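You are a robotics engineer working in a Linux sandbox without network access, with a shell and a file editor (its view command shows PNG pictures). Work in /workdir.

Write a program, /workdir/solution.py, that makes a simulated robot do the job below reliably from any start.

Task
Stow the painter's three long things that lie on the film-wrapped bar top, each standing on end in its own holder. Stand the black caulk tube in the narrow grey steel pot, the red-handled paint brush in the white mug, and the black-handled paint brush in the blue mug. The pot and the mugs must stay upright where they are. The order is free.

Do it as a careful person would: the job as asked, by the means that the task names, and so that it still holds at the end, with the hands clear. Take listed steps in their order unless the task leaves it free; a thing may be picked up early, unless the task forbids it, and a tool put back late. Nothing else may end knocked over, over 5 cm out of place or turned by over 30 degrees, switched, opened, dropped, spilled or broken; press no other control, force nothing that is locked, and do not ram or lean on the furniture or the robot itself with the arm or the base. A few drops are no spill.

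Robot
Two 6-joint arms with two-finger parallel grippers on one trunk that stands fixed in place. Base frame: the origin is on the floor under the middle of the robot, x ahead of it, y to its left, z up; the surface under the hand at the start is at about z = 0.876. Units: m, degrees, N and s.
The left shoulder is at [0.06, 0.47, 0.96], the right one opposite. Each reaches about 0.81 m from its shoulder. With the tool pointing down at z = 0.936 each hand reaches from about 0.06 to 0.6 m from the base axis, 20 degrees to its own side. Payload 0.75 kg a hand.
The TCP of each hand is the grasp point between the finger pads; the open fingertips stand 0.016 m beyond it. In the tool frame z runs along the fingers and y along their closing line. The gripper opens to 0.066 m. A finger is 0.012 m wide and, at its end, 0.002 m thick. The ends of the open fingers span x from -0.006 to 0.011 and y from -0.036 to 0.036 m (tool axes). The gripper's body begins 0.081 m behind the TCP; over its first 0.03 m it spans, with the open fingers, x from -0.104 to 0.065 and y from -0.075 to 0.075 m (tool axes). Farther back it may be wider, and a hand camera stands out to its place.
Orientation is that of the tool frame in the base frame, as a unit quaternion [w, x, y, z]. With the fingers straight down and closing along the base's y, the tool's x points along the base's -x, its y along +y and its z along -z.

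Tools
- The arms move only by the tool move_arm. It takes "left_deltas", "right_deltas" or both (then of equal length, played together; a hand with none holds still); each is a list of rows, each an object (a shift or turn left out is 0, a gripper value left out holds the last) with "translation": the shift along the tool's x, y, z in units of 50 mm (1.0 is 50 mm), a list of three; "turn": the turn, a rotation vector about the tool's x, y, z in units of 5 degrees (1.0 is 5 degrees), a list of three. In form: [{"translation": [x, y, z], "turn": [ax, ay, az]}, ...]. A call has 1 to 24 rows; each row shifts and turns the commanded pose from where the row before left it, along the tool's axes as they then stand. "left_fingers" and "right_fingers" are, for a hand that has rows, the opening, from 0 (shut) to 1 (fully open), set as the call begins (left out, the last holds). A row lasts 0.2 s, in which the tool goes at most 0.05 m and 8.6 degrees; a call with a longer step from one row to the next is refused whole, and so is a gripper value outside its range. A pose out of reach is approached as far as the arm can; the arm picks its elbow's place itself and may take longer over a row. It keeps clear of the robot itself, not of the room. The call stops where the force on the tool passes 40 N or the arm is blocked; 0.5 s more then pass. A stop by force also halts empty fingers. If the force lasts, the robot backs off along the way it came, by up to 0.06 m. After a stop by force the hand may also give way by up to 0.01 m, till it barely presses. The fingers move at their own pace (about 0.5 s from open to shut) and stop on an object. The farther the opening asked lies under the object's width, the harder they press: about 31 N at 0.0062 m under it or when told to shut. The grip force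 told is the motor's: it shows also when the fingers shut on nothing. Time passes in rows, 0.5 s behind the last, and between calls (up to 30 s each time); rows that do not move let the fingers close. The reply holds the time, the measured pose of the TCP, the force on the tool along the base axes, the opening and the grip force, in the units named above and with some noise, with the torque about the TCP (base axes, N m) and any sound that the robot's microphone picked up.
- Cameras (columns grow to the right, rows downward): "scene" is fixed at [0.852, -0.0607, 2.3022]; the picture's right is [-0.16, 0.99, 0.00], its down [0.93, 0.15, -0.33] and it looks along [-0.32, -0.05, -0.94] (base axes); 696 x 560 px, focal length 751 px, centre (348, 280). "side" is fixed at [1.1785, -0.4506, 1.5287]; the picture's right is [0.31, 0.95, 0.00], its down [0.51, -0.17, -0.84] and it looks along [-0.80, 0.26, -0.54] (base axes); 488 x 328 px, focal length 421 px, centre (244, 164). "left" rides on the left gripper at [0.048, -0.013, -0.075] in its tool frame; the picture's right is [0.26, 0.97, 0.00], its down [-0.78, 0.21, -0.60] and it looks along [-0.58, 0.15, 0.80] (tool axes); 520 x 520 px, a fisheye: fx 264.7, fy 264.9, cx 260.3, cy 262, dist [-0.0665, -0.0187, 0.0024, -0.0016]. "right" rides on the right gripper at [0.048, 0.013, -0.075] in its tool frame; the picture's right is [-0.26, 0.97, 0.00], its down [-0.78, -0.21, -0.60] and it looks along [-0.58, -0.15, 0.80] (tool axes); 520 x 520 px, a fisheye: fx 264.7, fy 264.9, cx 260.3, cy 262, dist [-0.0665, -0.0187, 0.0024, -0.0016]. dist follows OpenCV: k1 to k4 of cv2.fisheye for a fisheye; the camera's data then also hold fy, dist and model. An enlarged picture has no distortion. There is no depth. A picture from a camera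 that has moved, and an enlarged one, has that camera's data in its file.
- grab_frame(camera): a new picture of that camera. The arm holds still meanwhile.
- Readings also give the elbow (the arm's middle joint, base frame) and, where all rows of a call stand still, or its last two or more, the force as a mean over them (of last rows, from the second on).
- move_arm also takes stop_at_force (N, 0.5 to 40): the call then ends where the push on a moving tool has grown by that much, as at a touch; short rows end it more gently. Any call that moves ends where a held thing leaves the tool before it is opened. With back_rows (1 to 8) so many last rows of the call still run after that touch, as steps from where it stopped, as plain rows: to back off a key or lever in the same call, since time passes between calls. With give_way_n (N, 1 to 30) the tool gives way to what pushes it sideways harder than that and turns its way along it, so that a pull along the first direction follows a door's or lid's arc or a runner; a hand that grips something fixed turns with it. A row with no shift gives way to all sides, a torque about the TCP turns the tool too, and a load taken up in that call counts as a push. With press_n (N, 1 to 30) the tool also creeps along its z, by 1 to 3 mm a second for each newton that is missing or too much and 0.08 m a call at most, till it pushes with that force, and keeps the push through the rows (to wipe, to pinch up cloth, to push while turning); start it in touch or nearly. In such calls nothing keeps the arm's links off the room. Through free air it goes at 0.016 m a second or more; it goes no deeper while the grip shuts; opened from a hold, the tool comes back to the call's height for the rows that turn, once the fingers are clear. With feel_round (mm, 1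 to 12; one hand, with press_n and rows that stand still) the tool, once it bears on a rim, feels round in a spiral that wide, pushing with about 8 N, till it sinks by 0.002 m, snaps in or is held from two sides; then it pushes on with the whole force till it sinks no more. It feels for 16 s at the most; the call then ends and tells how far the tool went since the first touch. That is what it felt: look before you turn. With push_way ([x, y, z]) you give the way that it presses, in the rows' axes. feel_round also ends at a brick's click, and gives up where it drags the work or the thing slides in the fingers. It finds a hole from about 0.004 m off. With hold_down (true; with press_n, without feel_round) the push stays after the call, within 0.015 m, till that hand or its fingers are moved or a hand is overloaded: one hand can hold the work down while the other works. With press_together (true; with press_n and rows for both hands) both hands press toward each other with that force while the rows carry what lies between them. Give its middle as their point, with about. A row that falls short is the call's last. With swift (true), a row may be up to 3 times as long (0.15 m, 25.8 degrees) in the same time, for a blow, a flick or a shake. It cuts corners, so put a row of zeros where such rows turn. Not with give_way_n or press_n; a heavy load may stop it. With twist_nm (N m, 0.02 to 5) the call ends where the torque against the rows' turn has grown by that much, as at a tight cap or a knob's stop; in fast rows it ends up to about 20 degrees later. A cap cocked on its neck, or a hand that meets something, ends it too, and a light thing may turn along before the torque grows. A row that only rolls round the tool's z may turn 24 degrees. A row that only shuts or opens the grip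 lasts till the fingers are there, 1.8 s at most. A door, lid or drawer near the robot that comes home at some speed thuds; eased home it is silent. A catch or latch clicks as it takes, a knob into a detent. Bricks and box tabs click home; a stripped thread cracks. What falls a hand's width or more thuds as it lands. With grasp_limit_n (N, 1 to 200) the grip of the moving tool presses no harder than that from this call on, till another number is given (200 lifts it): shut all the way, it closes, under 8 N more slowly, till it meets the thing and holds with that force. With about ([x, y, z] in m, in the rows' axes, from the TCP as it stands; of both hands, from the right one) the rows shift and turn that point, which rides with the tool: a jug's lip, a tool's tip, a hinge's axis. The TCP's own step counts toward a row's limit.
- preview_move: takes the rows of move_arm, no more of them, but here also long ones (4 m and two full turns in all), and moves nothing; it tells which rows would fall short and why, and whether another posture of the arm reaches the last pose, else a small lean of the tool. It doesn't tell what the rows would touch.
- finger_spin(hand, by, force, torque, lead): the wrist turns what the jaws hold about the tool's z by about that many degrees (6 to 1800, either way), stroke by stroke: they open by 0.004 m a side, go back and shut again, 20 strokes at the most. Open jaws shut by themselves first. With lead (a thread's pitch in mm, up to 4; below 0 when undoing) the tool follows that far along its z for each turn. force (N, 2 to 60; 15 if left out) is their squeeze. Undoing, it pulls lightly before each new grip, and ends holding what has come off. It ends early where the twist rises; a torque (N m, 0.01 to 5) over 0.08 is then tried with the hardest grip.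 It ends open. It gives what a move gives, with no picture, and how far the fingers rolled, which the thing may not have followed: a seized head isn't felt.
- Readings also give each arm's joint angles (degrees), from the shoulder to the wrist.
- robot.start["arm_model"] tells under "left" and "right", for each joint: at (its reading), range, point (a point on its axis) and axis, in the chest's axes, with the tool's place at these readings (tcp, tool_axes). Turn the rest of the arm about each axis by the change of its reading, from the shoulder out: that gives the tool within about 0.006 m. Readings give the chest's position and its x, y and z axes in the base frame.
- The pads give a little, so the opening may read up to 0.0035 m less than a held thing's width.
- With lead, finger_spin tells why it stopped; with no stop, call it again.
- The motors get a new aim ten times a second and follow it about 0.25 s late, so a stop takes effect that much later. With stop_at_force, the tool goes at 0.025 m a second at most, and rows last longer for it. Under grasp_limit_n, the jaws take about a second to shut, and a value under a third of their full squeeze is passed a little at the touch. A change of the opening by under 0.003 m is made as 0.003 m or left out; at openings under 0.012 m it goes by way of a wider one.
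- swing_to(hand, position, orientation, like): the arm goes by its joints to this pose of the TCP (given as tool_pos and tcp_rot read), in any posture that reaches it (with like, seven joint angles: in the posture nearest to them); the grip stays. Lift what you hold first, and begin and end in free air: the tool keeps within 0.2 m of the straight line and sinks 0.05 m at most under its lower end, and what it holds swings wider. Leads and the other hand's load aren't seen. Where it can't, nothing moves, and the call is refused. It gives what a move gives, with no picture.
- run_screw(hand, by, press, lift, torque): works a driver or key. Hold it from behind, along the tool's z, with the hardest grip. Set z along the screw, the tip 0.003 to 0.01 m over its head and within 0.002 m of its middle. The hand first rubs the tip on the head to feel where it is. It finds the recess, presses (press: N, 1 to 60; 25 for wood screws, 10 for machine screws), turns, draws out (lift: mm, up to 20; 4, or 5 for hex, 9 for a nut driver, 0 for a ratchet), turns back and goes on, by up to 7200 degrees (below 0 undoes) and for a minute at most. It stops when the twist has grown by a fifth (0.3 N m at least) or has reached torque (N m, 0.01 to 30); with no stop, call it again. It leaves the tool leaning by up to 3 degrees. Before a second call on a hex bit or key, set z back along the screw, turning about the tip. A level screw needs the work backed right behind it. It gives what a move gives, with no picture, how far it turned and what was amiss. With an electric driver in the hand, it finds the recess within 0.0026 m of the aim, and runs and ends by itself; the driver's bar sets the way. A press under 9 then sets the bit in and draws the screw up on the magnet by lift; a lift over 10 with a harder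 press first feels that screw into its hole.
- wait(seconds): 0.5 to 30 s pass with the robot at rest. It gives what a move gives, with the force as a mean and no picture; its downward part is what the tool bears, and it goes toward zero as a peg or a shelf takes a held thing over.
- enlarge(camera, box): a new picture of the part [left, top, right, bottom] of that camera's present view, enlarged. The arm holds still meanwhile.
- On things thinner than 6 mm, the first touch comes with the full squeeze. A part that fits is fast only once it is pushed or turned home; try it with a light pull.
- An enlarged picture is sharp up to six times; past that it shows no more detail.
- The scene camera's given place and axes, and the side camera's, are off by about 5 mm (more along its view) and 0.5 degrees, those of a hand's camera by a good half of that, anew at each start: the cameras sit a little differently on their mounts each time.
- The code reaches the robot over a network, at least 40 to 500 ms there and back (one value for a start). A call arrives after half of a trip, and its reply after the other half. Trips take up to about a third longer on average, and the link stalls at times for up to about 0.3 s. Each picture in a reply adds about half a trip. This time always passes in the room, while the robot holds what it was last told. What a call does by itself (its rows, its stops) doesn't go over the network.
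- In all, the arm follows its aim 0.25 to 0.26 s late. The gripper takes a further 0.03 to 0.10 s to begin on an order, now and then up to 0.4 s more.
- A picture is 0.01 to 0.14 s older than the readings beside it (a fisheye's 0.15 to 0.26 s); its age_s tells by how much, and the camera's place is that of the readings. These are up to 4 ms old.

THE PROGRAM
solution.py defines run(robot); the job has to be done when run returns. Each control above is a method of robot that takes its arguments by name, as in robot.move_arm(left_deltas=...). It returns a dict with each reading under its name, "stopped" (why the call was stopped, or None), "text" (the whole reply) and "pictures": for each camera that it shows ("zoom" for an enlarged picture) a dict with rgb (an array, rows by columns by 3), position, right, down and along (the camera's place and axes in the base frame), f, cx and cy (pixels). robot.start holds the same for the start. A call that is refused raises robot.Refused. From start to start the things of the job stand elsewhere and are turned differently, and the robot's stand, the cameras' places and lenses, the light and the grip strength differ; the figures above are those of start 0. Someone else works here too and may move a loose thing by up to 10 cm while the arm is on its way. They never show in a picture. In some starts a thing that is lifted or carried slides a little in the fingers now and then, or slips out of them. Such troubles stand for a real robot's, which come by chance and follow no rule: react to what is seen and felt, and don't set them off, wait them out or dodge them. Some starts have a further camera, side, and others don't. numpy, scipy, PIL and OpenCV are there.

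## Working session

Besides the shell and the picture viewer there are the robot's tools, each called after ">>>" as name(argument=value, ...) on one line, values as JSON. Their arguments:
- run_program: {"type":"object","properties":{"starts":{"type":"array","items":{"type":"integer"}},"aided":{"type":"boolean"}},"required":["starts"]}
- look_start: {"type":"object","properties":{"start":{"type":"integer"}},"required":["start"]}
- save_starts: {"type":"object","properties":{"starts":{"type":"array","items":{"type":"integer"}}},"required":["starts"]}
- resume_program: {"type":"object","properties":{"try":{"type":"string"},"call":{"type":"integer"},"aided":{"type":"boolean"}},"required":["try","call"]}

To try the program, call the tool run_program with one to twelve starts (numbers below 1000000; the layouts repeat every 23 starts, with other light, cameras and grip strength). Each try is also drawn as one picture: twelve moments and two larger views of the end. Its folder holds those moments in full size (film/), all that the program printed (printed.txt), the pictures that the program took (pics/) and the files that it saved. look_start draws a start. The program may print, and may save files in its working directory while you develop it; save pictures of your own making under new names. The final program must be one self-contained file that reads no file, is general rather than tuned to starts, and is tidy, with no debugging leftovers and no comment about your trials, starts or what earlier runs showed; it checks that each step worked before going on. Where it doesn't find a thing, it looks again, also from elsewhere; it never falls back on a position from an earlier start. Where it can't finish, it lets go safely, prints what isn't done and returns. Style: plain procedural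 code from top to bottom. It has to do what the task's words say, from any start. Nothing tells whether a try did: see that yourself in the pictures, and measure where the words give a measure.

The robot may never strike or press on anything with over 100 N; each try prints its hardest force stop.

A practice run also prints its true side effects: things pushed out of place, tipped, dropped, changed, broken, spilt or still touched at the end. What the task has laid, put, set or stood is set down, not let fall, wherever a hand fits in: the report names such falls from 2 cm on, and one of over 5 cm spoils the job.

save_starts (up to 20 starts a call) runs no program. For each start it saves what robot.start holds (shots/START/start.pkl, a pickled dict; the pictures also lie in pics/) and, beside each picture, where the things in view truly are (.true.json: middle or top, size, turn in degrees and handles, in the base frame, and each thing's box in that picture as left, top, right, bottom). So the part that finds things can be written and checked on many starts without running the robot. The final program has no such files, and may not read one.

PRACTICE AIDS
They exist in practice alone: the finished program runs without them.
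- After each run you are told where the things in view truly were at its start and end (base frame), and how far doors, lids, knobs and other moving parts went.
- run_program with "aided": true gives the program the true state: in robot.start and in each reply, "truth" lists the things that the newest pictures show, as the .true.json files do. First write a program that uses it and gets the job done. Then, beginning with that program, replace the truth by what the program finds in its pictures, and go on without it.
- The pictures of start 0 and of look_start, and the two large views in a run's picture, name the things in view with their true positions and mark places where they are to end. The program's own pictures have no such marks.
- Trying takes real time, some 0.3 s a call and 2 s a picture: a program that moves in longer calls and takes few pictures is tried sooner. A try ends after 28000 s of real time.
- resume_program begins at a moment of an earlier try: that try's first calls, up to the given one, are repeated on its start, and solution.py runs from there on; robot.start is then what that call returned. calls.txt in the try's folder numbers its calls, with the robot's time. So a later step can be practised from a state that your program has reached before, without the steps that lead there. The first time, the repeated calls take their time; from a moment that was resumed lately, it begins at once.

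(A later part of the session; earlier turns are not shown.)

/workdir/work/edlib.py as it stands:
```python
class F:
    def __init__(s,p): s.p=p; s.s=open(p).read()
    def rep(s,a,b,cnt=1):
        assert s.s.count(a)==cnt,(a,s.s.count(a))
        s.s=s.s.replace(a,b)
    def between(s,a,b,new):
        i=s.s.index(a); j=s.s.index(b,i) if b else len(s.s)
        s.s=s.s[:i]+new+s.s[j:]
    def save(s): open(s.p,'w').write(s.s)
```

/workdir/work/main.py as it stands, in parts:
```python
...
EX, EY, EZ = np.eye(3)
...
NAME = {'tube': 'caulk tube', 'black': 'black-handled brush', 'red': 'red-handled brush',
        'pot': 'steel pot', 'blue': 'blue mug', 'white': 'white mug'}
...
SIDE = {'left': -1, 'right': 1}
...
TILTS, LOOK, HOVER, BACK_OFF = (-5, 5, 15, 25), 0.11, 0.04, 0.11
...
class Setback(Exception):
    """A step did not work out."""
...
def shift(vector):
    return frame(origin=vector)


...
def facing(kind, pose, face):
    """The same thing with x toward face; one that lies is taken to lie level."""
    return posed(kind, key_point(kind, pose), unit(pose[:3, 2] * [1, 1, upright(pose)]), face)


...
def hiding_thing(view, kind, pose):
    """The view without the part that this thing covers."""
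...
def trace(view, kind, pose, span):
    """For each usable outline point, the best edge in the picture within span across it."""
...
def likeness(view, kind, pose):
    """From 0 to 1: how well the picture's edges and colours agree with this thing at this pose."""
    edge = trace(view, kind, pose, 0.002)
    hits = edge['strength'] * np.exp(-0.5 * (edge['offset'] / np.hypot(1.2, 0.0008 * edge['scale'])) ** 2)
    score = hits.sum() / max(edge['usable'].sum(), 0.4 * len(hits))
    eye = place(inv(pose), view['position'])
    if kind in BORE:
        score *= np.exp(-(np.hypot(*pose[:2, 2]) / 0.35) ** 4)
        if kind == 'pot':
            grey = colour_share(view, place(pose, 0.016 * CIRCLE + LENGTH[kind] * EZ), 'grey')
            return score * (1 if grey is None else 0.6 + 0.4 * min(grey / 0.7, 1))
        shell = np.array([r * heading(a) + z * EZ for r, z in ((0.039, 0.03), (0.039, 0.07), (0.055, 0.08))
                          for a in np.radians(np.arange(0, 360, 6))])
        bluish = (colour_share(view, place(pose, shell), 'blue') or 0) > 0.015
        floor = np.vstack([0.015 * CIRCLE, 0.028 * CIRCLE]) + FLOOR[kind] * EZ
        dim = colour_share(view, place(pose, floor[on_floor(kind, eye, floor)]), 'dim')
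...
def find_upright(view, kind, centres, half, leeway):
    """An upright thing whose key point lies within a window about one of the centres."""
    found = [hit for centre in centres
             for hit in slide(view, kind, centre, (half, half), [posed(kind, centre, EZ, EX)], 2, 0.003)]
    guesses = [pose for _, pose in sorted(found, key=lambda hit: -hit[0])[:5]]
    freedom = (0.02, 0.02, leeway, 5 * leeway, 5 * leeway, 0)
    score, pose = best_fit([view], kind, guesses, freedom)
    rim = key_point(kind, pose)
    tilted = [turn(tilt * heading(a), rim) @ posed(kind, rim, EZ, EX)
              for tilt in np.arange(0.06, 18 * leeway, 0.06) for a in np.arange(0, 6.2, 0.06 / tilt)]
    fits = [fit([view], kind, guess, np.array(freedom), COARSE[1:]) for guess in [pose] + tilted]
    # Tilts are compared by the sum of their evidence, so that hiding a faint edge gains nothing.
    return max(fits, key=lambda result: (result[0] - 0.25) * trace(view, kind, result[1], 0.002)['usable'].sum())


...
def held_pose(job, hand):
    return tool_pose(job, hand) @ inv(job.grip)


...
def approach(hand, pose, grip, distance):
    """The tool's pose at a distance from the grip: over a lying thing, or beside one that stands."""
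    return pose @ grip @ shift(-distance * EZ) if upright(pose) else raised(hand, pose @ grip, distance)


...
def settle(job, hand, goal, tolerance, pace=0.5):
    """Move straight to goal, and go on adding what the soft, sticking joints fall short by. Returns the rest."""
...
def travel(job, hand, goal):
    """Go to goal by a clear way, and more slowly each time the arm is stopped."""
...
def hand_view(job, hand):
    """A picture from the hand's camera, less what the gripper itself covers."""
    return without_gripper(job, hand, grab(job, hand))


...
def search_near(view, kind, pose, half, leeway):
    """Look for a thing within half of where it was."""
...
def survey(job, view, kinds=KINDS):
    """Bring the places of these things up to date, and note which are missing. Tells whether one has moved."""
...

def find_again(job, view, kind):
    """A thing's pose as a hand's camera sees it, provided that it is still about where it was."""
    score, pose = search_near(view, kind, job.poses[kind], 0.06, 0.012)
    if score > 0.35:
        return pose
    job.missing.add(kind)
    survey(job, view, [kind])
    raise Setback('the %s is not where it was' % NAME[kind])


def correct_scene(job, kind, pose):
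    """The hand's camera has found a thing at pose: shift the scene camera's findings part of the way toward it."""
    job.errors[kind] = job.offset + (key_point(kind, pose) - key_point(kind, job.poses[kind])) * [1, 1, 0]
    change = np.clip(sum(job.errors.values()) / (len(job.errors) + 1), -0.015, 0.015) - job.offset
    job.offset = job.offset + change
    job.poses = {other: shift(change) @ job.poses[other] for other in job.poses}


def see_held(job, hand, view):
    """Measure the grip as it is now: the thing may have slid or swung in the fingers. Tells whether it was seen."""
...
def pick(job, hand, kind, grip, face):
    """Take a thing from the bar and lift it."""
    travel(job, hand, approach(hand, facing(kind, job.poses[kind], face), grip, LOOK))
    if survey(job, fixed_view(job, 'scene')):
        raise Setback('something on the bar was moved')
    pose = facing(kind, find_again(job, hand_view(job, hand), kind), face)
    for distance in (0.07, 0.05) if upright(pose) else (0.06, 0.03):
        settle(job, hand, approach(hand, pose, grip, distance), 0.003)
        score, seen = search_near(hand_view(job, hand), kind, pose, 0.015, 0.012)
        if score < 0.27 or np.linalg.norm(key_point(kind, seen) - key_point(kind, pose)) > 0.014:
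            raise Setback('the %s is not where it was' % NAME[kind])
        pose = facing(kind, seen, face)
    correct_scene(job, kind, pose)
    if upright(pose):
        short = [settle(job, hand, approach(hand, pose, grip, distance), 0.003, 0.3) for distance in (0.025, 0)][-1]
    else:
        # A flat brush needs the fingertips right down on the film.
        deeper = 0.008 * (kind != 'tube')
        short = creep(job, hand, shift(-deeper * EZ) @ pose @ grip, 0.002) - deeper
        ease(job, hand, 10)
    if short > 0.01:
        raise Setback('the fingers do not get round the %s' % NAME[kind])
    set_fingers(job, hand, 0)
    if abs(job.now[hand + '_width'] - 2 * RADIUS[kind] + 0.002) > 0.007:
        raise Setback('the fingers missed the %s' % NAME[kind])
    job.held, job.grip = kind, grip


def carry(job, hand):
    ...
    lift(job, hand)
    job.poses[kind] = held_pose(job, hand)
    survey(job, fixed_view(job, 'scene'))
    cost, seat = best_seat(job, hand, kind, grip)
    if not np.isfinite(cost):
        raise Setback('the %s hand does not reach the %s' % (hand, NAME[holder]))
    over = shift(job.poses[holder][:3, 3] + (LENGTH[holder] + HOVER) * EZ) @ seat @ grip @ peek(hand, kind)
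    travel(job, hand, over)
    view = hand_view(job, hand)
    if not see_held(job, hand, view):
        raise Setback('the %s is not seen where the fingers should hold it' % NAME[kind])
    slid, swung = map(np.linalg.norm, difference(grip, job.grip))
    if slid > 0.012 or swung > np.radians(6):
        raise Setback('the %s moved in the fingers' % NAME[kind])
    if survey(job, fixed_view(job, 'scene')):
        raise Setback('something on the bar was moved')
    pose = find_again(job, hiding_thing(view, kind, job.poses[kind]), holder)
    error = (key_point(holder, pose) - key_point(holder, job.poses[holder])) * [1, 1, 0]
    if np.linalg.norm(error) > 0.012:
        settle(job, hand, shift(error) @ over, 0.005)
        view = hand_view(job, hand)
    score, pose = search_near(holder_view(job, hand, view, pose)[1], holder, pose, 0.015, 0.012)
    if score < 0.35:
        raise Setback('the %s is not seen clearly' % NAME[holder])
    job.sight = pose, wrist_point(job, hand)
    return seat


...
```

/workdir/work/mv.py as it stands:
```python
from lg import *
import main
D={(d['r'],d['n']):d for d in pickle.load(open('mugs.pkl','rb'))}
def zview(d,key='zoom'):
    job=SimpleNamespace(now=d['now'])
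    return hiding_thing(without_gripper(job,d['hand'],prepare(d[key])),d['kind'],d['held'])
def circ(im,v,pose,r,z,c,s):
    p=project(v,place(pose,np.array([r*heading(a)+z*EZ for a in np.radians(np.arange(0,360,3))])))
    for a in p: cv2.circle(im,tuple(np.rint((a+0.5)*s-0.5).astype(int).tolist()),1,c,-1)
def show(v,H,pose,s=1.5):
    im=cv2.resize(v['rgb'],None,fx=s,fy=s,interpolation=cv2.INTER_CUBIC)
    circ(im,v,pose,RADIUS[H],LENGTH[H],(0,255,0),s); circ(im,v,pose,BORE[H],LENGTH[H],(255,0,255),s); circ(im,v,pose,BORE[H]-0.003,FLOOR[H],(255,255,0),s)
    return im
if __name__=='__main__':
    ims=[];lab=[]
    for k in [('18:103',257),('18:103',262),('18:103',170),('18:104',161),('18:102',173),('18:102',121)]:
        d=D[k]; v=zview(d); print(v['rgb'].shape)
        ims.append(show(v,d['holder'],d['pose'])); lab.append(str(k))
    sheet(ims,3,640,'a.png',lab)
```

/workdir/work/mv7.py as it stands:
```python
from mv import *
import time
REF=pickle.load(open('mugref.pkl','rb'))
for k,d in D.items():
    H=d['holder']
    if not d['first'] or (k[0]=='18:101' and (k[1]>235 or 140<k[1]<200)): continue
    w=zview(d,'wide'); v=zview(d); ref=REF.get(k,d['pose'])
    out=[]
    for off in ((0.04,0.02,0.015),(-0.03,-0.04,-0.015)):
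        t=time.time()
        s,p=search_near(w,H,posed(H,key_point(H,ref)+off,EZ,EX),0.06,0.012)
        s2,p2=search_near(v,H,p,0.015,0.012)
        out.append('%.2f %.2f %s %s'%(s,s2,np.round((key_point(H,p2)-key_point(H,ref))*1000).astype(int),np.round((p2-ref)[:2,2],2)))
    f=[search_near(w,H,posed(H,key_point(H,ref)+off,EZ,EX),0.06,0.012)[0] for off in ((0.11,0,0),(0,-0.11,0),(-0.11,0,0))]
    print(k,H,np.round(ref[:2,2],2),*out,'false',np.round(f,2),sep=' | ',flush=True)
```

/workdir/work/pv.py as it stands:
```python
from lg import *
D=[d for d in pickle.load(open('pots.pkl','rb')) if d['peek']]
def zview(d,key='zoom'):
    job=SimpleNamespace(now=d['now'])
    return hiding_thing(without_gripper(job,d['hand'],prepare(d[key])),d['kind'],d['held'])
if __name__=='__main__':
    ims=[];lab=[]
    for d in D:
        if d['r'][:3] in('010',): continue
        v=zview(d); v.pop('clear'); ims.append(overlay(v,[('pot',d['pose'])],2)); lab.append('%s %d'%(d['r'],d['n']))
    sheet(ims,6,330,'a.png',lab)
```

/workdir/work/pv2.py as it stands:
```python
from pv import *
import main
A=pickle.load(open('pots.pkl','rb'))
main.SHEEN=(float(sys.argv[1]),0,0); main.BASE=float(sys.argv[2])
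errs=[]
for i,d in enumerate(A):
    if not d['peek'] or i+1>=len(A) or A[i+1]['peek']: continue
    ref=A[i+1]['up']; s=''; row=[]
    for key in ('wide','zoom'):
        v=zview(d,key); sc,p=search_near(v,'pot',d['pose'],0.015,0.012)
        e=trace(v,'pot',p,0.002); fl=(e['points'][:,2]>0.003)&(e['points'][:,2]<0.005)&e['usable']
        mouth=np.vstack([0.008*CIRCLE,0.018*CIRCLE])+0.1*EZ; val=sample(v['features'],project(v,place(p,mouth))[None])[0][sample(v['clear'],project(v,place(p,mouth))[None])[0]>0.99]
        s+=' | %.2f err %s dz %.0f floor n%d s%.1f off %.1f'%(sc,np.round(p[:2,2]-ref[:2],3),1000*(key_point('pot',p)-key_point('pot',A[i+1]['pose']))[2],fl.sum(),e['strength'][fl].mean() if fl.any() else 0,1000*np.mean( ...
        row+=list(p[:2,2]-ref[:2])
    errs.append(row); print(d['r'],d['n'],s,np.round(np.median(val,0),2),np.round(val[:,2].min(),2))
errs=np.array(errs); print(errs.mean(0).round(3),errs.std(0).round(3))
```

```bash
cd /workdir/work; export OMP_NUM_THREADS=1; python3 - <<'E'
from edlib import F
f=F('main.py')
f.rep("""    # Tilts are compared by the sum of their evidence, so that hiding a faint edge gains nothing.
    return max(fits, key=lambda result: (result[0] - 0.25) * trace(view, kind, result[1], 0.002)['usable'].sum())""","""    # A hidden edge counts like a chance one here, so that a tilt gains nothing by hiding a faint edge.
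    return max(fits, key=lambda result: (result[0] - 0.25) * trace(view, kind, result[1], 0.002)['usable'].mean())""")
f.save()
E
sed -i 's/^    f=\[search_near.*/    f=[]/; s/if not d\[.first.\] or/if H=="pot" or not d["first"] or/' mv7.py
python3 pv2.py 7 0.25 > o1.txt 2>&1 & timeout 570 python3 mv7.py > o2.txt 2>&1; wait; cut -c1-140 o1.txt; cat o2.txt
```

```text
010:1 27  | 0.85 err [ 0.011 -0.014] dz -1 floor n5 s1.0 off 0.2 | 0.84 err [ 0.005 -0.014] dz -1 floor n6 s1.0 off 0.0 [ 0.55 -0.02  0.01] 
011:1 29  | 0.81 err [ 0.01  -0.005] dz -0 floor n8 s1.0 off 0.1 | 0.77 err [ 0.008 -0.006] dz -0 floor n8 s1.0 off 0.1 [ 0.54 -0.02  0.01] 
012:10 60  | 0.80 err [0.029 0.01 ] dz 1 floor n3 s1.0 off 0.3 | 0.86 err [ 0.019 -0.001] dz 1 floor n4 s1.0 off 0.0 [ 0.62 -0.01 -0.03] -0.
012:4 56  | 0.74 err [ 0.084 -0.006] dz 6 floor n3 s1.0 off 0.0 | 0.71 err [ 0.023 -0.003] dz 2 floor n6 s0.8 off -0.1 [ 0.46 -0.01 -0.06] -
012:4 83  | 0.77 err [ 0.076 -0.01 ] dz 6 floor n4 s1.0 off -0.3 | 0.67 err [ 0.077 -0.004] dz 10 floor n4 s0.7 off -0.4 [ 0.45 -0.01 -0.06]
014:10 55  | 0.75 err [ 0.026 -0.028] dz -1 floor n4 s1.0 off -0.1 | 0.77 err [0.01  0.001] dz -0 floor n4 s1.0 off 0.0 [ 0.61 -0.01 -0.03] 
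014:4 279  | 0.73 err [0.076 0.02 ] dz 7 floor n4 s1.0 off -0.5 | 0.73 err [0.012 0.003] dz 1 floor n6 s0.6 off -0.0 [ 0.51 -0.   -0.05] -0.
014:4 294  | 0.73 err [0.056 0.026] dz 6 floor n3 s1.0 off 0.1 | 0.76 err [0.007 0.011] dz 1 floor n5 s0.7 off 0.0 [ 0.53 -0.01 -0.06] -0.08
014:4 335  | 0.74 err [0.077 0.002] dz 8 floor n4 s0.9 off -0.2 | 0.72 err [ 0.013 -0.004] dz 2 floor n6 s0.7 off -0.0 [ 0.5  -0.   -0.06] -
018:101 35  | 0.80 err [0.025 0.008] dz 2 floor n4 s1.0 off -0.6 | 0.71 err [0.01  0.015] dz 3 floor n5 s0.8 off -0.1 [ 0.53  0.03 -0.07] -0
018:102 30  | 0.62 err [-0.003 -0.017] dz 4 floor n1 s1.0 off -0.2 | 0.66 err [-0.001 -0.012] dz -3 floor n2 s1.0 off -0.1 [ 0.9  -0.02  0.0
018:103 26  | 0.77 err [ 0.063 -0.004] dz 6 floor n3 s1.0 off 0.2 | 0.73 err [ 0.013 -0.013] dz 3 floor n5 s0.6 off -0.1 [ 0.52 -0.03 -0.02]
018:104 29  | 0.57 err [ 0.119 -0.031] dz 4 floor n0 s0.0 off 0.0 | 0.64 err [ 0.012 -0.01 ] dz 2 floor n1 s1.0 off -0.3 [ 0.64  0.01 -0.04]
019:1 38  | 0.84 err [0.003 0.009] dz -3 floor n6 s1.0 off 0.1 | 0.80 err [-0.002  0.006] dz -1 floor n6 s1.0 off 0.0 [ 0.52 -0.02  0.01] -0
019:10 26  | 0.79 err [0.08  0.016] dz 4 floor n0 s0.0 off 0.0 | 0.81 err [0.011 0.001] dz -1 floor n3 s1.0 off 0.1 [ 0.68 -0.01 -0.03] -0.0
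019:101 40  | 0.80 err [ 0.032 -0.004] dz -13 floor n5 s1.0 off -0.7 | 0.70 err [0.014 0.005] dz -12 floor n5 s0.8 off -0.3 [ 0.49  0.02 -0.
019:7 37  | 0.79 err [-0.005 -0.007] dz -4 floor n6 s1.0 off -0.4 | 0.80 err [-0.008  0.005] dz -3 floor n6 s1.0 off -0.0 [ 0.58 -0.01 -0.03
[ 0.045 -0.002  0.013 -0.001] [0.036 0.015 0.017 0.008]
('14:1', 83) | blue | [ 0.01 -0.02] | 0.77 0.69 [ 0  0 -1] [ 0. -0.] | 0.74 0.69 [ 0  0 -1] [ 0. -0.] | false | []
('14:1', 187) | white | [ 0.1  -0.02] | 0.69 0.58 [0 0 0] [ 0.   -0.01] | 0.68 0.58 [0 0 0] [ 0.   -0.01] | false | []
('14:4', 143) | blue | [-0.06  0.03] | 0.58 0.89 [0 0 0] [0.   0.01] | 0.58 0.89 [0 0 0] [0.   0.01] | false | []
('14:4', 197) | white | [-0.03  0.02] | 0.66 0.61 [0 0 0] [ 0. -0.] | 0.66 0.61 [0 0 0] [ 0. -0.] | false | []
('14:10', 134) | blue | [-0.04 -0.03] | 0.90 0.86 [ 0  0 -1] [ 0.   -0.01] | 0.90 0.86 [ 0  0 -1] [ 0.   -0.01] | false | []
('14:10', 210) | white | [ 0.   -0.06] | 0.67 0.56 [0 0 1] [-0.01  0.02] | 0.67 0.56 [0 0 1] [-0.01  0.02] | false | []
('14:10', 227) | white | [ 0.   -0.06] | 0.73 0.60 [0 0 0] [-0.  0.] | 0.73 0.60 [0 0 0] [0. 0.] | false | []
('14:10', 243) | white | [ 0.   -0.05] | 0.67 0.59 [0 0 0] [ 0. -0.] | 0.59 0.59 [0 0 0] [ 0. -0.] | false | []
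('18:101', 127) | blue | [-0.06  0.1 ] | 0.85 0.75 [0 0 0] [-0. -0.] | 0.85 0.75 [0 0 0] [-0. -0.] | false | []
('18:101', 138) | blue | [-0.06  0.1 ] | 0.86 0.77 [0 0 0] [ 0. -0.] | 0.86 0.77 [0 0 0] [ 0. -0.] | false | []
('18:101', 221) | white | [-0.05  0.07] | 0.95 0.81 [0 0 0] [-0.01 -0.01] | 0.95 0.81 [0 0 0] [-0.01 -0.01] | false | []
('18:102', 118) | blue | [-0.02 -0.03] | 0.57 0.92 [ 0 -1 -3] [-0.01 -0.01] | 0.57 0.92 [ 0 -1 -3] [-0.01 -0.01] | false | []
('18:102', 168) | white | [ 0.03 -0.05] | 0.89 0.71 [0 0 0] [-0.01  0.  ] | 0.89 0.71 [0 0 0] [-0.01  0.  ] | false | []
('18:103', 165) | blue | [0.09 0.16] | 0.53 0.82 [0 0 0] [0.   0.01] | 0.52 0.82 [0 0 0] [0.   0.01] | false | []
('18:103', 237) | white | [-0.01  0.18] | 0.83 0.70 [0 0 0] [-0.01 -0.01] | 0.83 0.70 [0 0 0] [-0.01 -0.01] | false | []
('18:103', 251) | white | [0.   0.17] | 0.87 0.71 [0 0 0] [-0.01 -0.01] | 0.87 0.71 [0 0 0] [-0.01 -0.01] | false | []
('18:103', 273) | white | [0.01 0.18] | 0.86 0.73 [0 0 0] [-0.01 -0.01] | 0.85 0.73 [0 0 0] [-0.01 -0.01] | false | []
('18:103', 336) | blue | [0.09 0.16] | 0.57 0.82 [0 0 0] [0.   0.01] | 0.59 0.82 [0 0 0] [0.   0.01] | false | []
('18:104', 106) | blue | [-0.03 -0.02] | 0.87 0.90 [ 0 -1 -6] [-0.01 -0.01] | 0.86 0.91 [ 0 -1 -7] [-0.01 -0.01] | false | []
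('18:104', 156) | white | [ 0.03 -0.03] | 0.72 0.72 [0 0 0] [-0.01 -0.01] | 0.72 0.72 [0 0 0] [-0.01 -0.01] | false | []
```

```bash
cd /workdir/work; export OMP_NUM_THREADS=1; python3 - <<'E'
from edlib import F
f=F('main.py')
f.rep("""    # A hidden edge counts like a chance one here, so that a tilt gains nothing by hiding a faint edge.
    return max(fits, key=lambda result: (result[0] - 0.25) * trace(view, kind, result[1], 0.002)['usable'].mean())""","""    # A hidden edge counts as a missed one here, so that a tilt gains nothing by hiding a faint edge.
    return max(fits, key=lambda result: result[0] * trace(view, kind, result[1], 0.002)['usable'].mean())""")
f.between("def find_again(","def correct_scene(",'''def find_again(job, hand, kind, spots):
    """Look for a thing about where it was, from one tool pose after the other. Returns the picture and its pose."""
    for spot in spots:
        settle(job, hand, spot, 0.006)
        view = hand_view(job, hand)
        rest = hiding_thing(view, job.held, held_pose(job, hand)) if job.held else view
        score, pose = search_near(rest, kind, job.poses[kind], 0.06, 0.012)
        if score > 0.35:
            return view, pose
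    job.missing.add(kind)
    survey(job, rest, [kind])
    raise Setback('the %s is not where it was' % NAME[kind])


''')
f.rep("""    travel(job, hand, approach(hand, facing(kind, job.poses[kind], face), grip, LOOK))
""","""    spot = approach(hand, facing(kind, job.poses[kind], face), grip, LOOK)
    travel(job, hand, spot)
""")
f.rep("facing(kind, find_again(job, hand_view(job, hand), kind), face)","facing(kind, find_again(job, hand, kind, [spot])[1], face)")
f.rep("""    view = hand_view(job, hand)
    if not see_held(job, hand, view):""","""    if not see_held(job, hand, hand_view(job, hand)):""")
f.rep("""    pose = find_again(job, hiding_thing(view, kind, job.poses[kind]), holder)
""","""    view, pose = find_again(job, hand, holder, [over @ shift(aside * SIDE[hand] * EY) for aside in (0, 0.03, 0.06)])
""")
f.rep("""    if score < 0.35:
        raise Setback('the %s is not seen clearly'""","""    if score < 0.45:
        raise Setback('the %s is not seen clearly'""")
f.save()
E
python3 pv2.py 7 0.25 > o1.txt 2>&1 & timeout 570 python3 mv7.py > o2.txt 2>&1; wait; cut -c1-140 o1.txt; cat o2.txt
```

```text
010:1 27  | 0.85 err [ 0.011 -0.014] dz -1 floor n5 s1.0 off 0.2 | 0.84 err [ 0.005 -0.014] dz -1 floor n6 s1.0 off 0.0 [ 0.55 -0.02  0.01] 
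011:1 29  | 0.79 err [ 0.01  -0.006] dz -0 floor n8 s1.0 off 0.2 | 0.77 err [ 0.008 -0.006] dz -0 floor n8 s1.0 off 0.1 [ 0.54 -0.02  0.01] 
012:10 60  | 0.80 err [0.029 0.01 ] dz 1 floor n3 s1.0 off 0.3 | 0.86 err [ 0.019 -0.001] dz 1 floor n4 s1.0 off 0.0 [ 0.62 -0.01 -0.03] -0.
012:4 56  | 0.74 err [ 0.084 -0.006] dz 6 floor n3 s1.0 off 0.0 | 0.71 err [ 0.023 -0.003] dz 2 floor n6 s0.8 off -0.1 [ 0.46 -0.01 -0.06] -
012:4 83  | 0.74 err [ 0.073 -0.042] dz 6 floor n3 s1.0 off -0.0 | 0.67 err [ 0.077 -0.004] dz 10 floor n4 s0.7 off -0.4 [ 0.45 -0.01 -0.06]
014:10 55  | 0.75 err [ 0.026 -0.028] dz -1 floor n4 s1.0 off -0.1 | 0.77 err [0.01  0.001] dz -0 floor n4 s1.0 off 0.0 [ 0.61 -0.01 -0.03] 
014:4 279  | 0.70 err [ 0.054 -0.053] dz 7 floor n5 s1.0 off 0.1 | 0.73 err [0.012 0.003] dz 1 floor n6 s0.6 off -0.0 [ 0.51 -0.   -0.05] -0
014:4 294  | 0.73 err [0.056 0.026] dz 6 floor n3 s1.0 off 0.1 | 0.76 err [0.007 0.011] dz 1 floor n5 s0.7 off 0.0 [ 0.53 -0.01 -0.06] -0.08
014:4 335  | 0.71 err [ 0.066 -0.047] dz 7 floor n4 s1.0 off 0.2 | 0.72 err [ 0.013 -0.004] dz 2 floor n6 s0.7 off -0.0 [ 0.5  -0.   -0.06] 
018:101 35  | 0.78 err [0.029 0.016] dz 1 floor n4 s1.0 off -0.3 | 0.71 err [0.01  0.015] dz 3 floor n5 s0.8 off -0.1 [ 0.53  0.03 -0.07] -0
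018:102 30  | 0.58 err [0.12  0.026] dz 7 floor n0 s0.0 off 0.0 | 0.66 err [-0.001 -0.012] dz -3 floor n2 s1.0 off -0.1 [ 0.9  -0.02  0.01] 
018:103 26  | 0.77 err [ 0.063 -0.004] dz 6 floor n3 s1.0 off 0.2 | 0.73 err [ 0.013 -0.013] dz 3 floor n5 s0.6 off -0.1 [ 0.52 -0.03 -0.02]
018:104 29  | 0.57 err [ 0.119 -0.031] dz 4 floor n0 s0.0 off 0.0 | 0.63 err [ 0.079 -0.017] dz 12 floor n0 s0.0 off 0.0 [ 0.68  0.02 -0.04]
019:1 38  | 0.84 err [0.003 0.009] dz -3 floor n6 s1.0 off 0.1 | 0.80 err [-0.002  0.006] dz -1 floor n6 s1.0 off 0.0 [ 0.52 -0.02  0.01] -0
019:10 26  | 0.79 err [0.08  0.016] dz 4 floor n0 s0.0 off 0.0 | 0.81 err [0.011 0.001] dz -1 floor n3 s1.0 off 0.1 [ 0.68 -0.01 -0.03] -0.0
019:101 40  | 0.80 err [ 0.032 -0.004] dz -13 floor n5 s1.0 off -0.7 | 0.70 err [0.014 0.005] dz -12 floor n5 s0.8 off -0.3 [ 0.49  0.02 -0.
019:7 37  | 0.79 err [-0.005 -0.007] dz -4 floor n6 s1.0 off -0.4 | 0.80 err [-0.008  0.005] dz -3 floor n6 s1.0 off -0.0 [ 0.58 -0.01 -0.03
[ 0.05  -0.008  0.017 -0.002] [0.037 0.024 0.023 0.009]
('14:1', 83) | blue | [ 0.01 -0.02] | 0.75 0.69 [ 0  0 -1] [ 0. -0.] | 0.74 0.69 [ 0  0 -1] [ 0. -0.] | false | []
('14:1', 187) | white | [ 0.1  -0.02] | 0.69 0.58 [0 0 0] [ 0.   -0.01] | 0.68 0.58 [0 0 0] [ 0.   -0.01] | false | []
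('14:4', 143) | blue | [-0.06  0.03] | 0.58 0.89 [0 0 0] [0.   0.01] | 0.58 0.89 [0 0 0] [0.   0.01] | false | []
('14:4', 197) | white | [-0.03  0.02] | 0.66 0.61 [0 0 0] [ 0. -0.] | 0.66 0.61 [0 0 0] [ 0. -0.] | false | []
('14:10', 134) | blue | [-0.04 -0.03] | 0.89 0.82 [0 0 0] [ 0.01 -0.01] | 0.89 0.82 [0 0 0] [ 0.01 -0.01] | false | []
('14:10', 210) | white | [ 0.   -0.06] | 0.59 0.56 [0 0 0] [-0.01  0.02] | 0.58 0.56 [0 0 0] [-0.01  0.02] | false | []
('14:10', 227) | white | [ 0.   -0.06] | 0.61 0.60 [0 0 0] [0. 0.] | 0.61 0.60 [0 0 0] [0. 0.] | false | []
('14:10', 243) | white | [ 0.   -0.05] | 0.59 0.59 [0 0 0] [ 0. -0.] | 0.59 0.59 [0 0 0] [ 0. -0.] | false | []
('18:101', 127) | blue | [-0.06  0.1 ] | 0.85 0.75 [0 0 0] [-0. -0.] | 0.85 0.75 [0 0 0] [-0. -0.] | false | []
('18:101', 138) | blue | [-0.06  0.1 ] | 0.86 0.77 [0 0 0] [ 0. -0.] | 0.86 0.77 [0 0 0] [ 0. -0.] | false | []
('18:101', 221) | white | [-0.05  0.07] | 0.95 0.81 [0 0 0] [-0.01 -0.01] | 0.95 0.81 [0 0 0] [-0.01 -0.01] | false | []
('18:102', 118) | blue | [-0.02 -0.03] | 0.57 0.92 [ 0 -1 -3] [-0.01 -0.01] | 0.57 0.92 [ 0 -1 -3] [-0.01 -0.01] | false | []
('18:102', 168) | white | [ 0.03 -0.05] | 0.64 0.71 [0 0 0] [-0.01  0.  ] | 0.68 0.71 [0 0 0] [-0.01  0.  ] | false | []
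('18:103', 165) | blue | [0.09 0.16] | 0.53 0.82 [0 0 0] [0.   0.01] | 0.52 0.82 [0 0 0] [0.   0.01] | false | []
('18:103', 237) | white | [-0.01  0.18] | 0.83 0.70 [0 0 0] [-0.01 -0.01] | 0.83 0.70 [0 0 0] [-0.01 -0.01] | false | []
('18:103', 251) | white | [0.   0.17] | 0.87 0.71 [0 0 0] [-0.01 -0.01] | 0.87 0.71 [0 0 0] [-0.01 -0.01] | false | []
('18:103', 273) | white | [0.01 0.18] | 0.86 0.73 [0 0 0] [-0.01 -0.01] | 0.85 0.73 [0 0 0] [-0.01 -0.01] | false | []
('18:103', 336) | blue | [0.09 0.16] | 0.57 0.82 [0 0 0] [0.   0.01] | 0.59 0.82 [0 0 0] [0.   0.01] | false | []
('18:104', 106) | blue | [-0.03 -0.02] | 0.65 0.90 [ 0 -1 -6] [-0.01 -0.01] | 0.69 0.90 [ 0 -1 -6] [-0.01 -0.01] | false | []
('18:104', 156) | white | [ 0.03 -0.03] | 0.70 0.72 [0 0 0] [-0.01 -0.01] | 0.72 0.72 [0 0 0] [-0.01 -0.01] | false | []
```

```bash
cd /workdir/work; export OMP_NUM_THREADS=1; python3 - <<'E'
from edlib import F
f=F('main.py')
f.rep("""    # A hidden edge counts as a missed one here, so that a tilt gains nothing by hiding a faint edge.
    return max(fits, key=lambda result: result[0] * trace(view, kind, result[1], 0.002)['usable'].mean())""","""    # A hidden edge counts like a chance one here, so that a tilt gains nothing by hiding a faint edge.
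    return max(fits, key=lambda result: (result[0] - 0.2) * trace(view, kind, result[1], 0.002)['usable'].mean())""")
f.rep("np.exp(-(np.hypot(*pose[:2, 2]) / 0.35) ** 4)","np.exp(-(np.hypot(*pose[:2, 2]) / 0.48) ** 2)")
f.save()
E
python3 pv2.py 7 0.25 > o1.txt 2>&1 & timeout 570 python3 mv7.py > o2.txt 2>&1; wait; cut -c1-140 o1.txt; cat o2.txt
```

```text
010:1 27  | 0.85 err [ 0.011 -0.014] dz -1 floor n5 s1.0 off 0.2 | 0.84 err [ 0.005 -0.014] dz -1 floor n6 s1.0 off 0.0 [ 0.55 -0.02  0.01] 
011:1 29  | 0.81 err [ 0.01  -0.005] dz -0 floor n8 s1.0 off 0.1 | 0.77 err [ 0.008 -0.006] dz -0 floor n8 s1.0 off 0.1 [ 0.54 -0.02  0.01] 
012:10 60  | 0.79 err [0.029 0.01 ] dz 1 floor n3 s1.0 off 0.3 | 0.85 err [ 0.019 -0.001] dz 1 floor n4 s1.0 off 0.0 [ 0.62 -0.01 -0.03] -0.
012:4 56  | 0.73 err [ 0.084 -0.006] dz 6 floor n3 s1.0 off 0.0 | 0.71 err [ 0.023 -0.003] dz 2 floor n6 s0.8 off -0.1 [ 0.46 -0.01 -0.06] -
012:4 83  | 0.76 err [ 0.076 -0.01 ] dz 6 floor n4 s1.0 off -0.2 | 0.66 err [ 0.022 -0.001] dz 2 floor n6 s0.5 off -0.1 [ 0.45 -0.01 -0.06] 
014:10 55  | 0.75 err [ 0.026 -0.028] dz -1 floor n4 s1.0 off -0.1 | 0.76 err [0.011 0.001] dz -0 floor n4 s1.0 off 0.0 [ 0.61 -0.01 -0.03] 
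014:4 279  | 0.71 err [ 0.05  -0.044] dz 6 floor n5 s1.0 off -0.4 | 0.73 err [0.012 0.003] dz 1 floor n6 s0.6 off -0.0 [ 0.51 -0.   -0.05] -
014:4 294  | 0.72 err [0.056 0.026] dz 6 floor n3 s1.0 off 0.1 | 0.76 err [0.007 0.011] dz 1 floor n5 s0.7 off 0.0 [ 0.53 -0.01 -0.06] -0.08
014:4 335  | 0.73 err [ 0.077 -0.002] dz 8 floor n4 s0.9 off -0.3 | 0.72 err [ 0.013 -0.004] dz 2 floor n6 s0.7 off -0.0 [ 0.5  -0.   -0.06]
018:101 35  | 0.80 err [0.025 0.008] dz 2 floor n4 s1.0 off -0.6 | 0.71 err [0.01  0.015] dz 3 floor n5 s0.8 off -0.1 [ 0.53  0.03 -0.07] -0
018:102 30  | 0.61 err [-0.003 -0.017] dz 4 floor n1 s1.0 off -0.2 | 0.65 err [-0.001 -0.012] dz -3 floor n2 s1.0 off -0.1 [ 0.9  -0.02  0.0
018:103 26  | 0.77 err [ 0.061 -0.008] dz 7 floor n3 s1.0 off -0.2 | 0.73 err [ 0.013 -0.013] dz 3 floor n5 s0.6 off -0.1 [ 0.52 -0.03 -0.02
018:104 29  | 0.53 err [ 0.119 -0.031] dz 4 floor n0 s0.0 off 0.0 | 0.63 err [ 0.012 -0.01 ] dz 2 floor n1 s1.0 off -0.3 [ 0.64  0.01 -0.04]
019:1 38  | 0.84 err [0.003 0.009] dz -3 floor n6 s1.0 off 0.1 | 0.80 err [-0.002  0.006] dz -1 floor n6 s1.0 off 0.0 [ 0.52 -0.02  0.01] -0
019:10 26  | 0.76 err [0.08  0.016] dz 4 floor n0 s0.0 off 0.0 | 0.81 err [ 0.011 -0.   ] dz -1 floor n3 s1.0 off 0.1 [ 0.68 -0.01 -0.03] -0
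019:101 40  | 0.80 err [ 0.032 -0.004] dz -13 floor n5 s1.0 off -0.7 | 0.70 err [0.014 0.005] dz -12 floor n5 s0.8 off -0.3 [ 0.49  0.02 -0.
019:7 37  | 0.77 err [-0.005 -0.007] dz -4 floor n6 s1.0 off -0.4 | 0.79 err [-0.008  0.005] dz -3 floor n6 s1.0 off -0.0 [ 0.58 -0.01 -0.03
[ 0.043 -0.006  0.01  -0.001] [0.035 0.017 0.008 0.008]
('14:1', 83) | blue | [ 0.01 -0.02] | 0.77 0.69 [ 0  0 -1] [ 0. -0.] | 0.74 0.69 [ 0  0 -1] [ 0. -0.] | false | []
('14:1', 187) | white | [ 0.1  -0.02] | 0.64 0.56 [0 0 0] [ 0.   -0.01] | 0.63 0.56 [0 0 0] [ 0.   -0.01] | false | []
('14:4', 143) | blue | [-0.06  0.03] | 0.57 0.88 [0 0 0] [0.   0.01] | 0.57 0.88 [0 0 0] [0.   0.01] | false | []
('14:4', 197) | white | [-0.03  0.02] | 0.65 0.61 [0 0 0] [ 0. -0.] | 0.65 0.61 [0 0 0] [ 0. -0.] | false | []
('14:10', 134) | blue | [-0.04 -0.03] | 0.88 0.85 [ 0  0 -1] [ 0.   -0.01] | 0.88 0.85 [ 0  0 -1] [ 0.   -0.01] | false | []
('14:10', 210) | white | [ 0.   -0.06] | 0.66 0.55 [0 0 1] [-0.01  0.02] | 0.66 0.56 [0 0 1] [-0.01  0.02] | false | []
('14:10', 227) | white | [ 0.   -0.06] | 0.72 0.60 [0 0 0] [0. 0.] | 0.72 0.60 [0 0 0] [0. 0.] | false | []
('14:10', 243) | white | [ 0.   -0.05] | 0.66 0.58 [0 0 0] [ 0. -0.] | 0.58 0.58 [0 0 0] [ 0. -0.] | false | []
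('18:101', 127) | blue | [-0.06  0.1 ] | 0.81 0.71 [0 0 0] [-0. -0.] | 0.81 0.71 [0 0 0] [-0. -0.] | false | []
('18:101', 138) | blue | [-0.06  0.1 ] | 0.82 0.73 [0 0 0] [ 0. -0.] | 0.82 0.73 [0 0 0] [ 0. -0.] | false | []
('18:101', 221) | white | [-0.05  0.07] | 0.93 0.79 [0 0 0] [-0.01 -0.01] | 0.93 0.79 [0 0 0] [-0.01 -0.01] | false | []
('18:102', 118) | blue | [-0.02 -0.03] | 0.56 0.91 [ 0 -1 -3] [-0.01 -0.01] | 0.56 0.91 [ 0 -1 -3] [-0.01 -0.01] | false | []
('18:102', 168) | white | [ 0.03 -0.05] | 0.88 0.70 [0 0 0] [-0.01  0.  ] | 0.88 0.70 [0 0 0] [-0.01  0.  ] | false | []
('18:103', 165) | blue | [0.09 0.16] | 0.49 0.77 [0 0 0] [0.   0.01] | 0.49 0.77 [0 0 0] [0.   0.01] | false | []
('18:103', 237) | white | [-0.01  0.18] | 0.78 0.66 [0 0 0] [-0.01 -0.01] | 0.78 0.66 [0 0 0] [-0.01 -0.01] | false | []
('18:103', 251) | white | [0.   0.17] | 0.81 0.67 [0 0 0] [-0.01 -0.01] | 0.81 0.67 [0 0 0] [-0.01 -0.01] | false | []
('18:103', 273) | white | [0.01 0.18] | 0.80 0.68 [0 0 0] [-0.01 -0.01] | 0.80 0.68 [0 0 0] [-0.01 -0.01] | false | []
('18:103', 336) | blue | [0.09 0.16] | 0.54 0.76 [0 0 0] [0.   0.01] | 0.55 0.76 [0 0 0] [0.   0.01] | false | []
('18:104', 106) | blue | [-0.03 -0.02] | 0.87 0.89 [ 0 -1 -6] [-0.01 -0.01] | 0.85 0.90 [ 0 -1 -7] [-0.01 -0.01] | false | []
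('18:104', 156) | white | [ 0.03 -0.03] | 0.70 0.71 [0 0 0] [-0.01 -0.01] | 0.68 0.71 [0 0 0] [-0.01 -0.01] | false | []
```

```bash
cd /workdir/work; grep -n "0.48) \*\* 2\|result\[0\] - 0.2\|def find_again\|SHEEN\|POTR" main.py; cp main.py main_v5.py; cat main.py harness.py > ../solution.py; cd ..; python3 -c "import solution; print('imports')"; ls runs | tail -5
```

```text
156:DULL, YELLOW, SHEEN, ANY = (-1.0, -1.5, 3.0), (1.5, 0, -1.2), (7, 0, 0), (0, 0, 0)
281:        floor, step = (bore, SHEEN) if kind == 'pot' else (bore - 0.002, DARKER)
366:        score *= np.exp(-(np.hypot(*pose[:2, 2]) / 0.48) ** 2)
469:    return max(fits, key=lambda result: (result[0] - 0.2) * trace(view, kind, result[1], 0.002)['usable'].mean())
1013:def find_again(job, hand, kind, spots):
imports
018_start104
019_start1
019_start10
019_start101
019_start7
```

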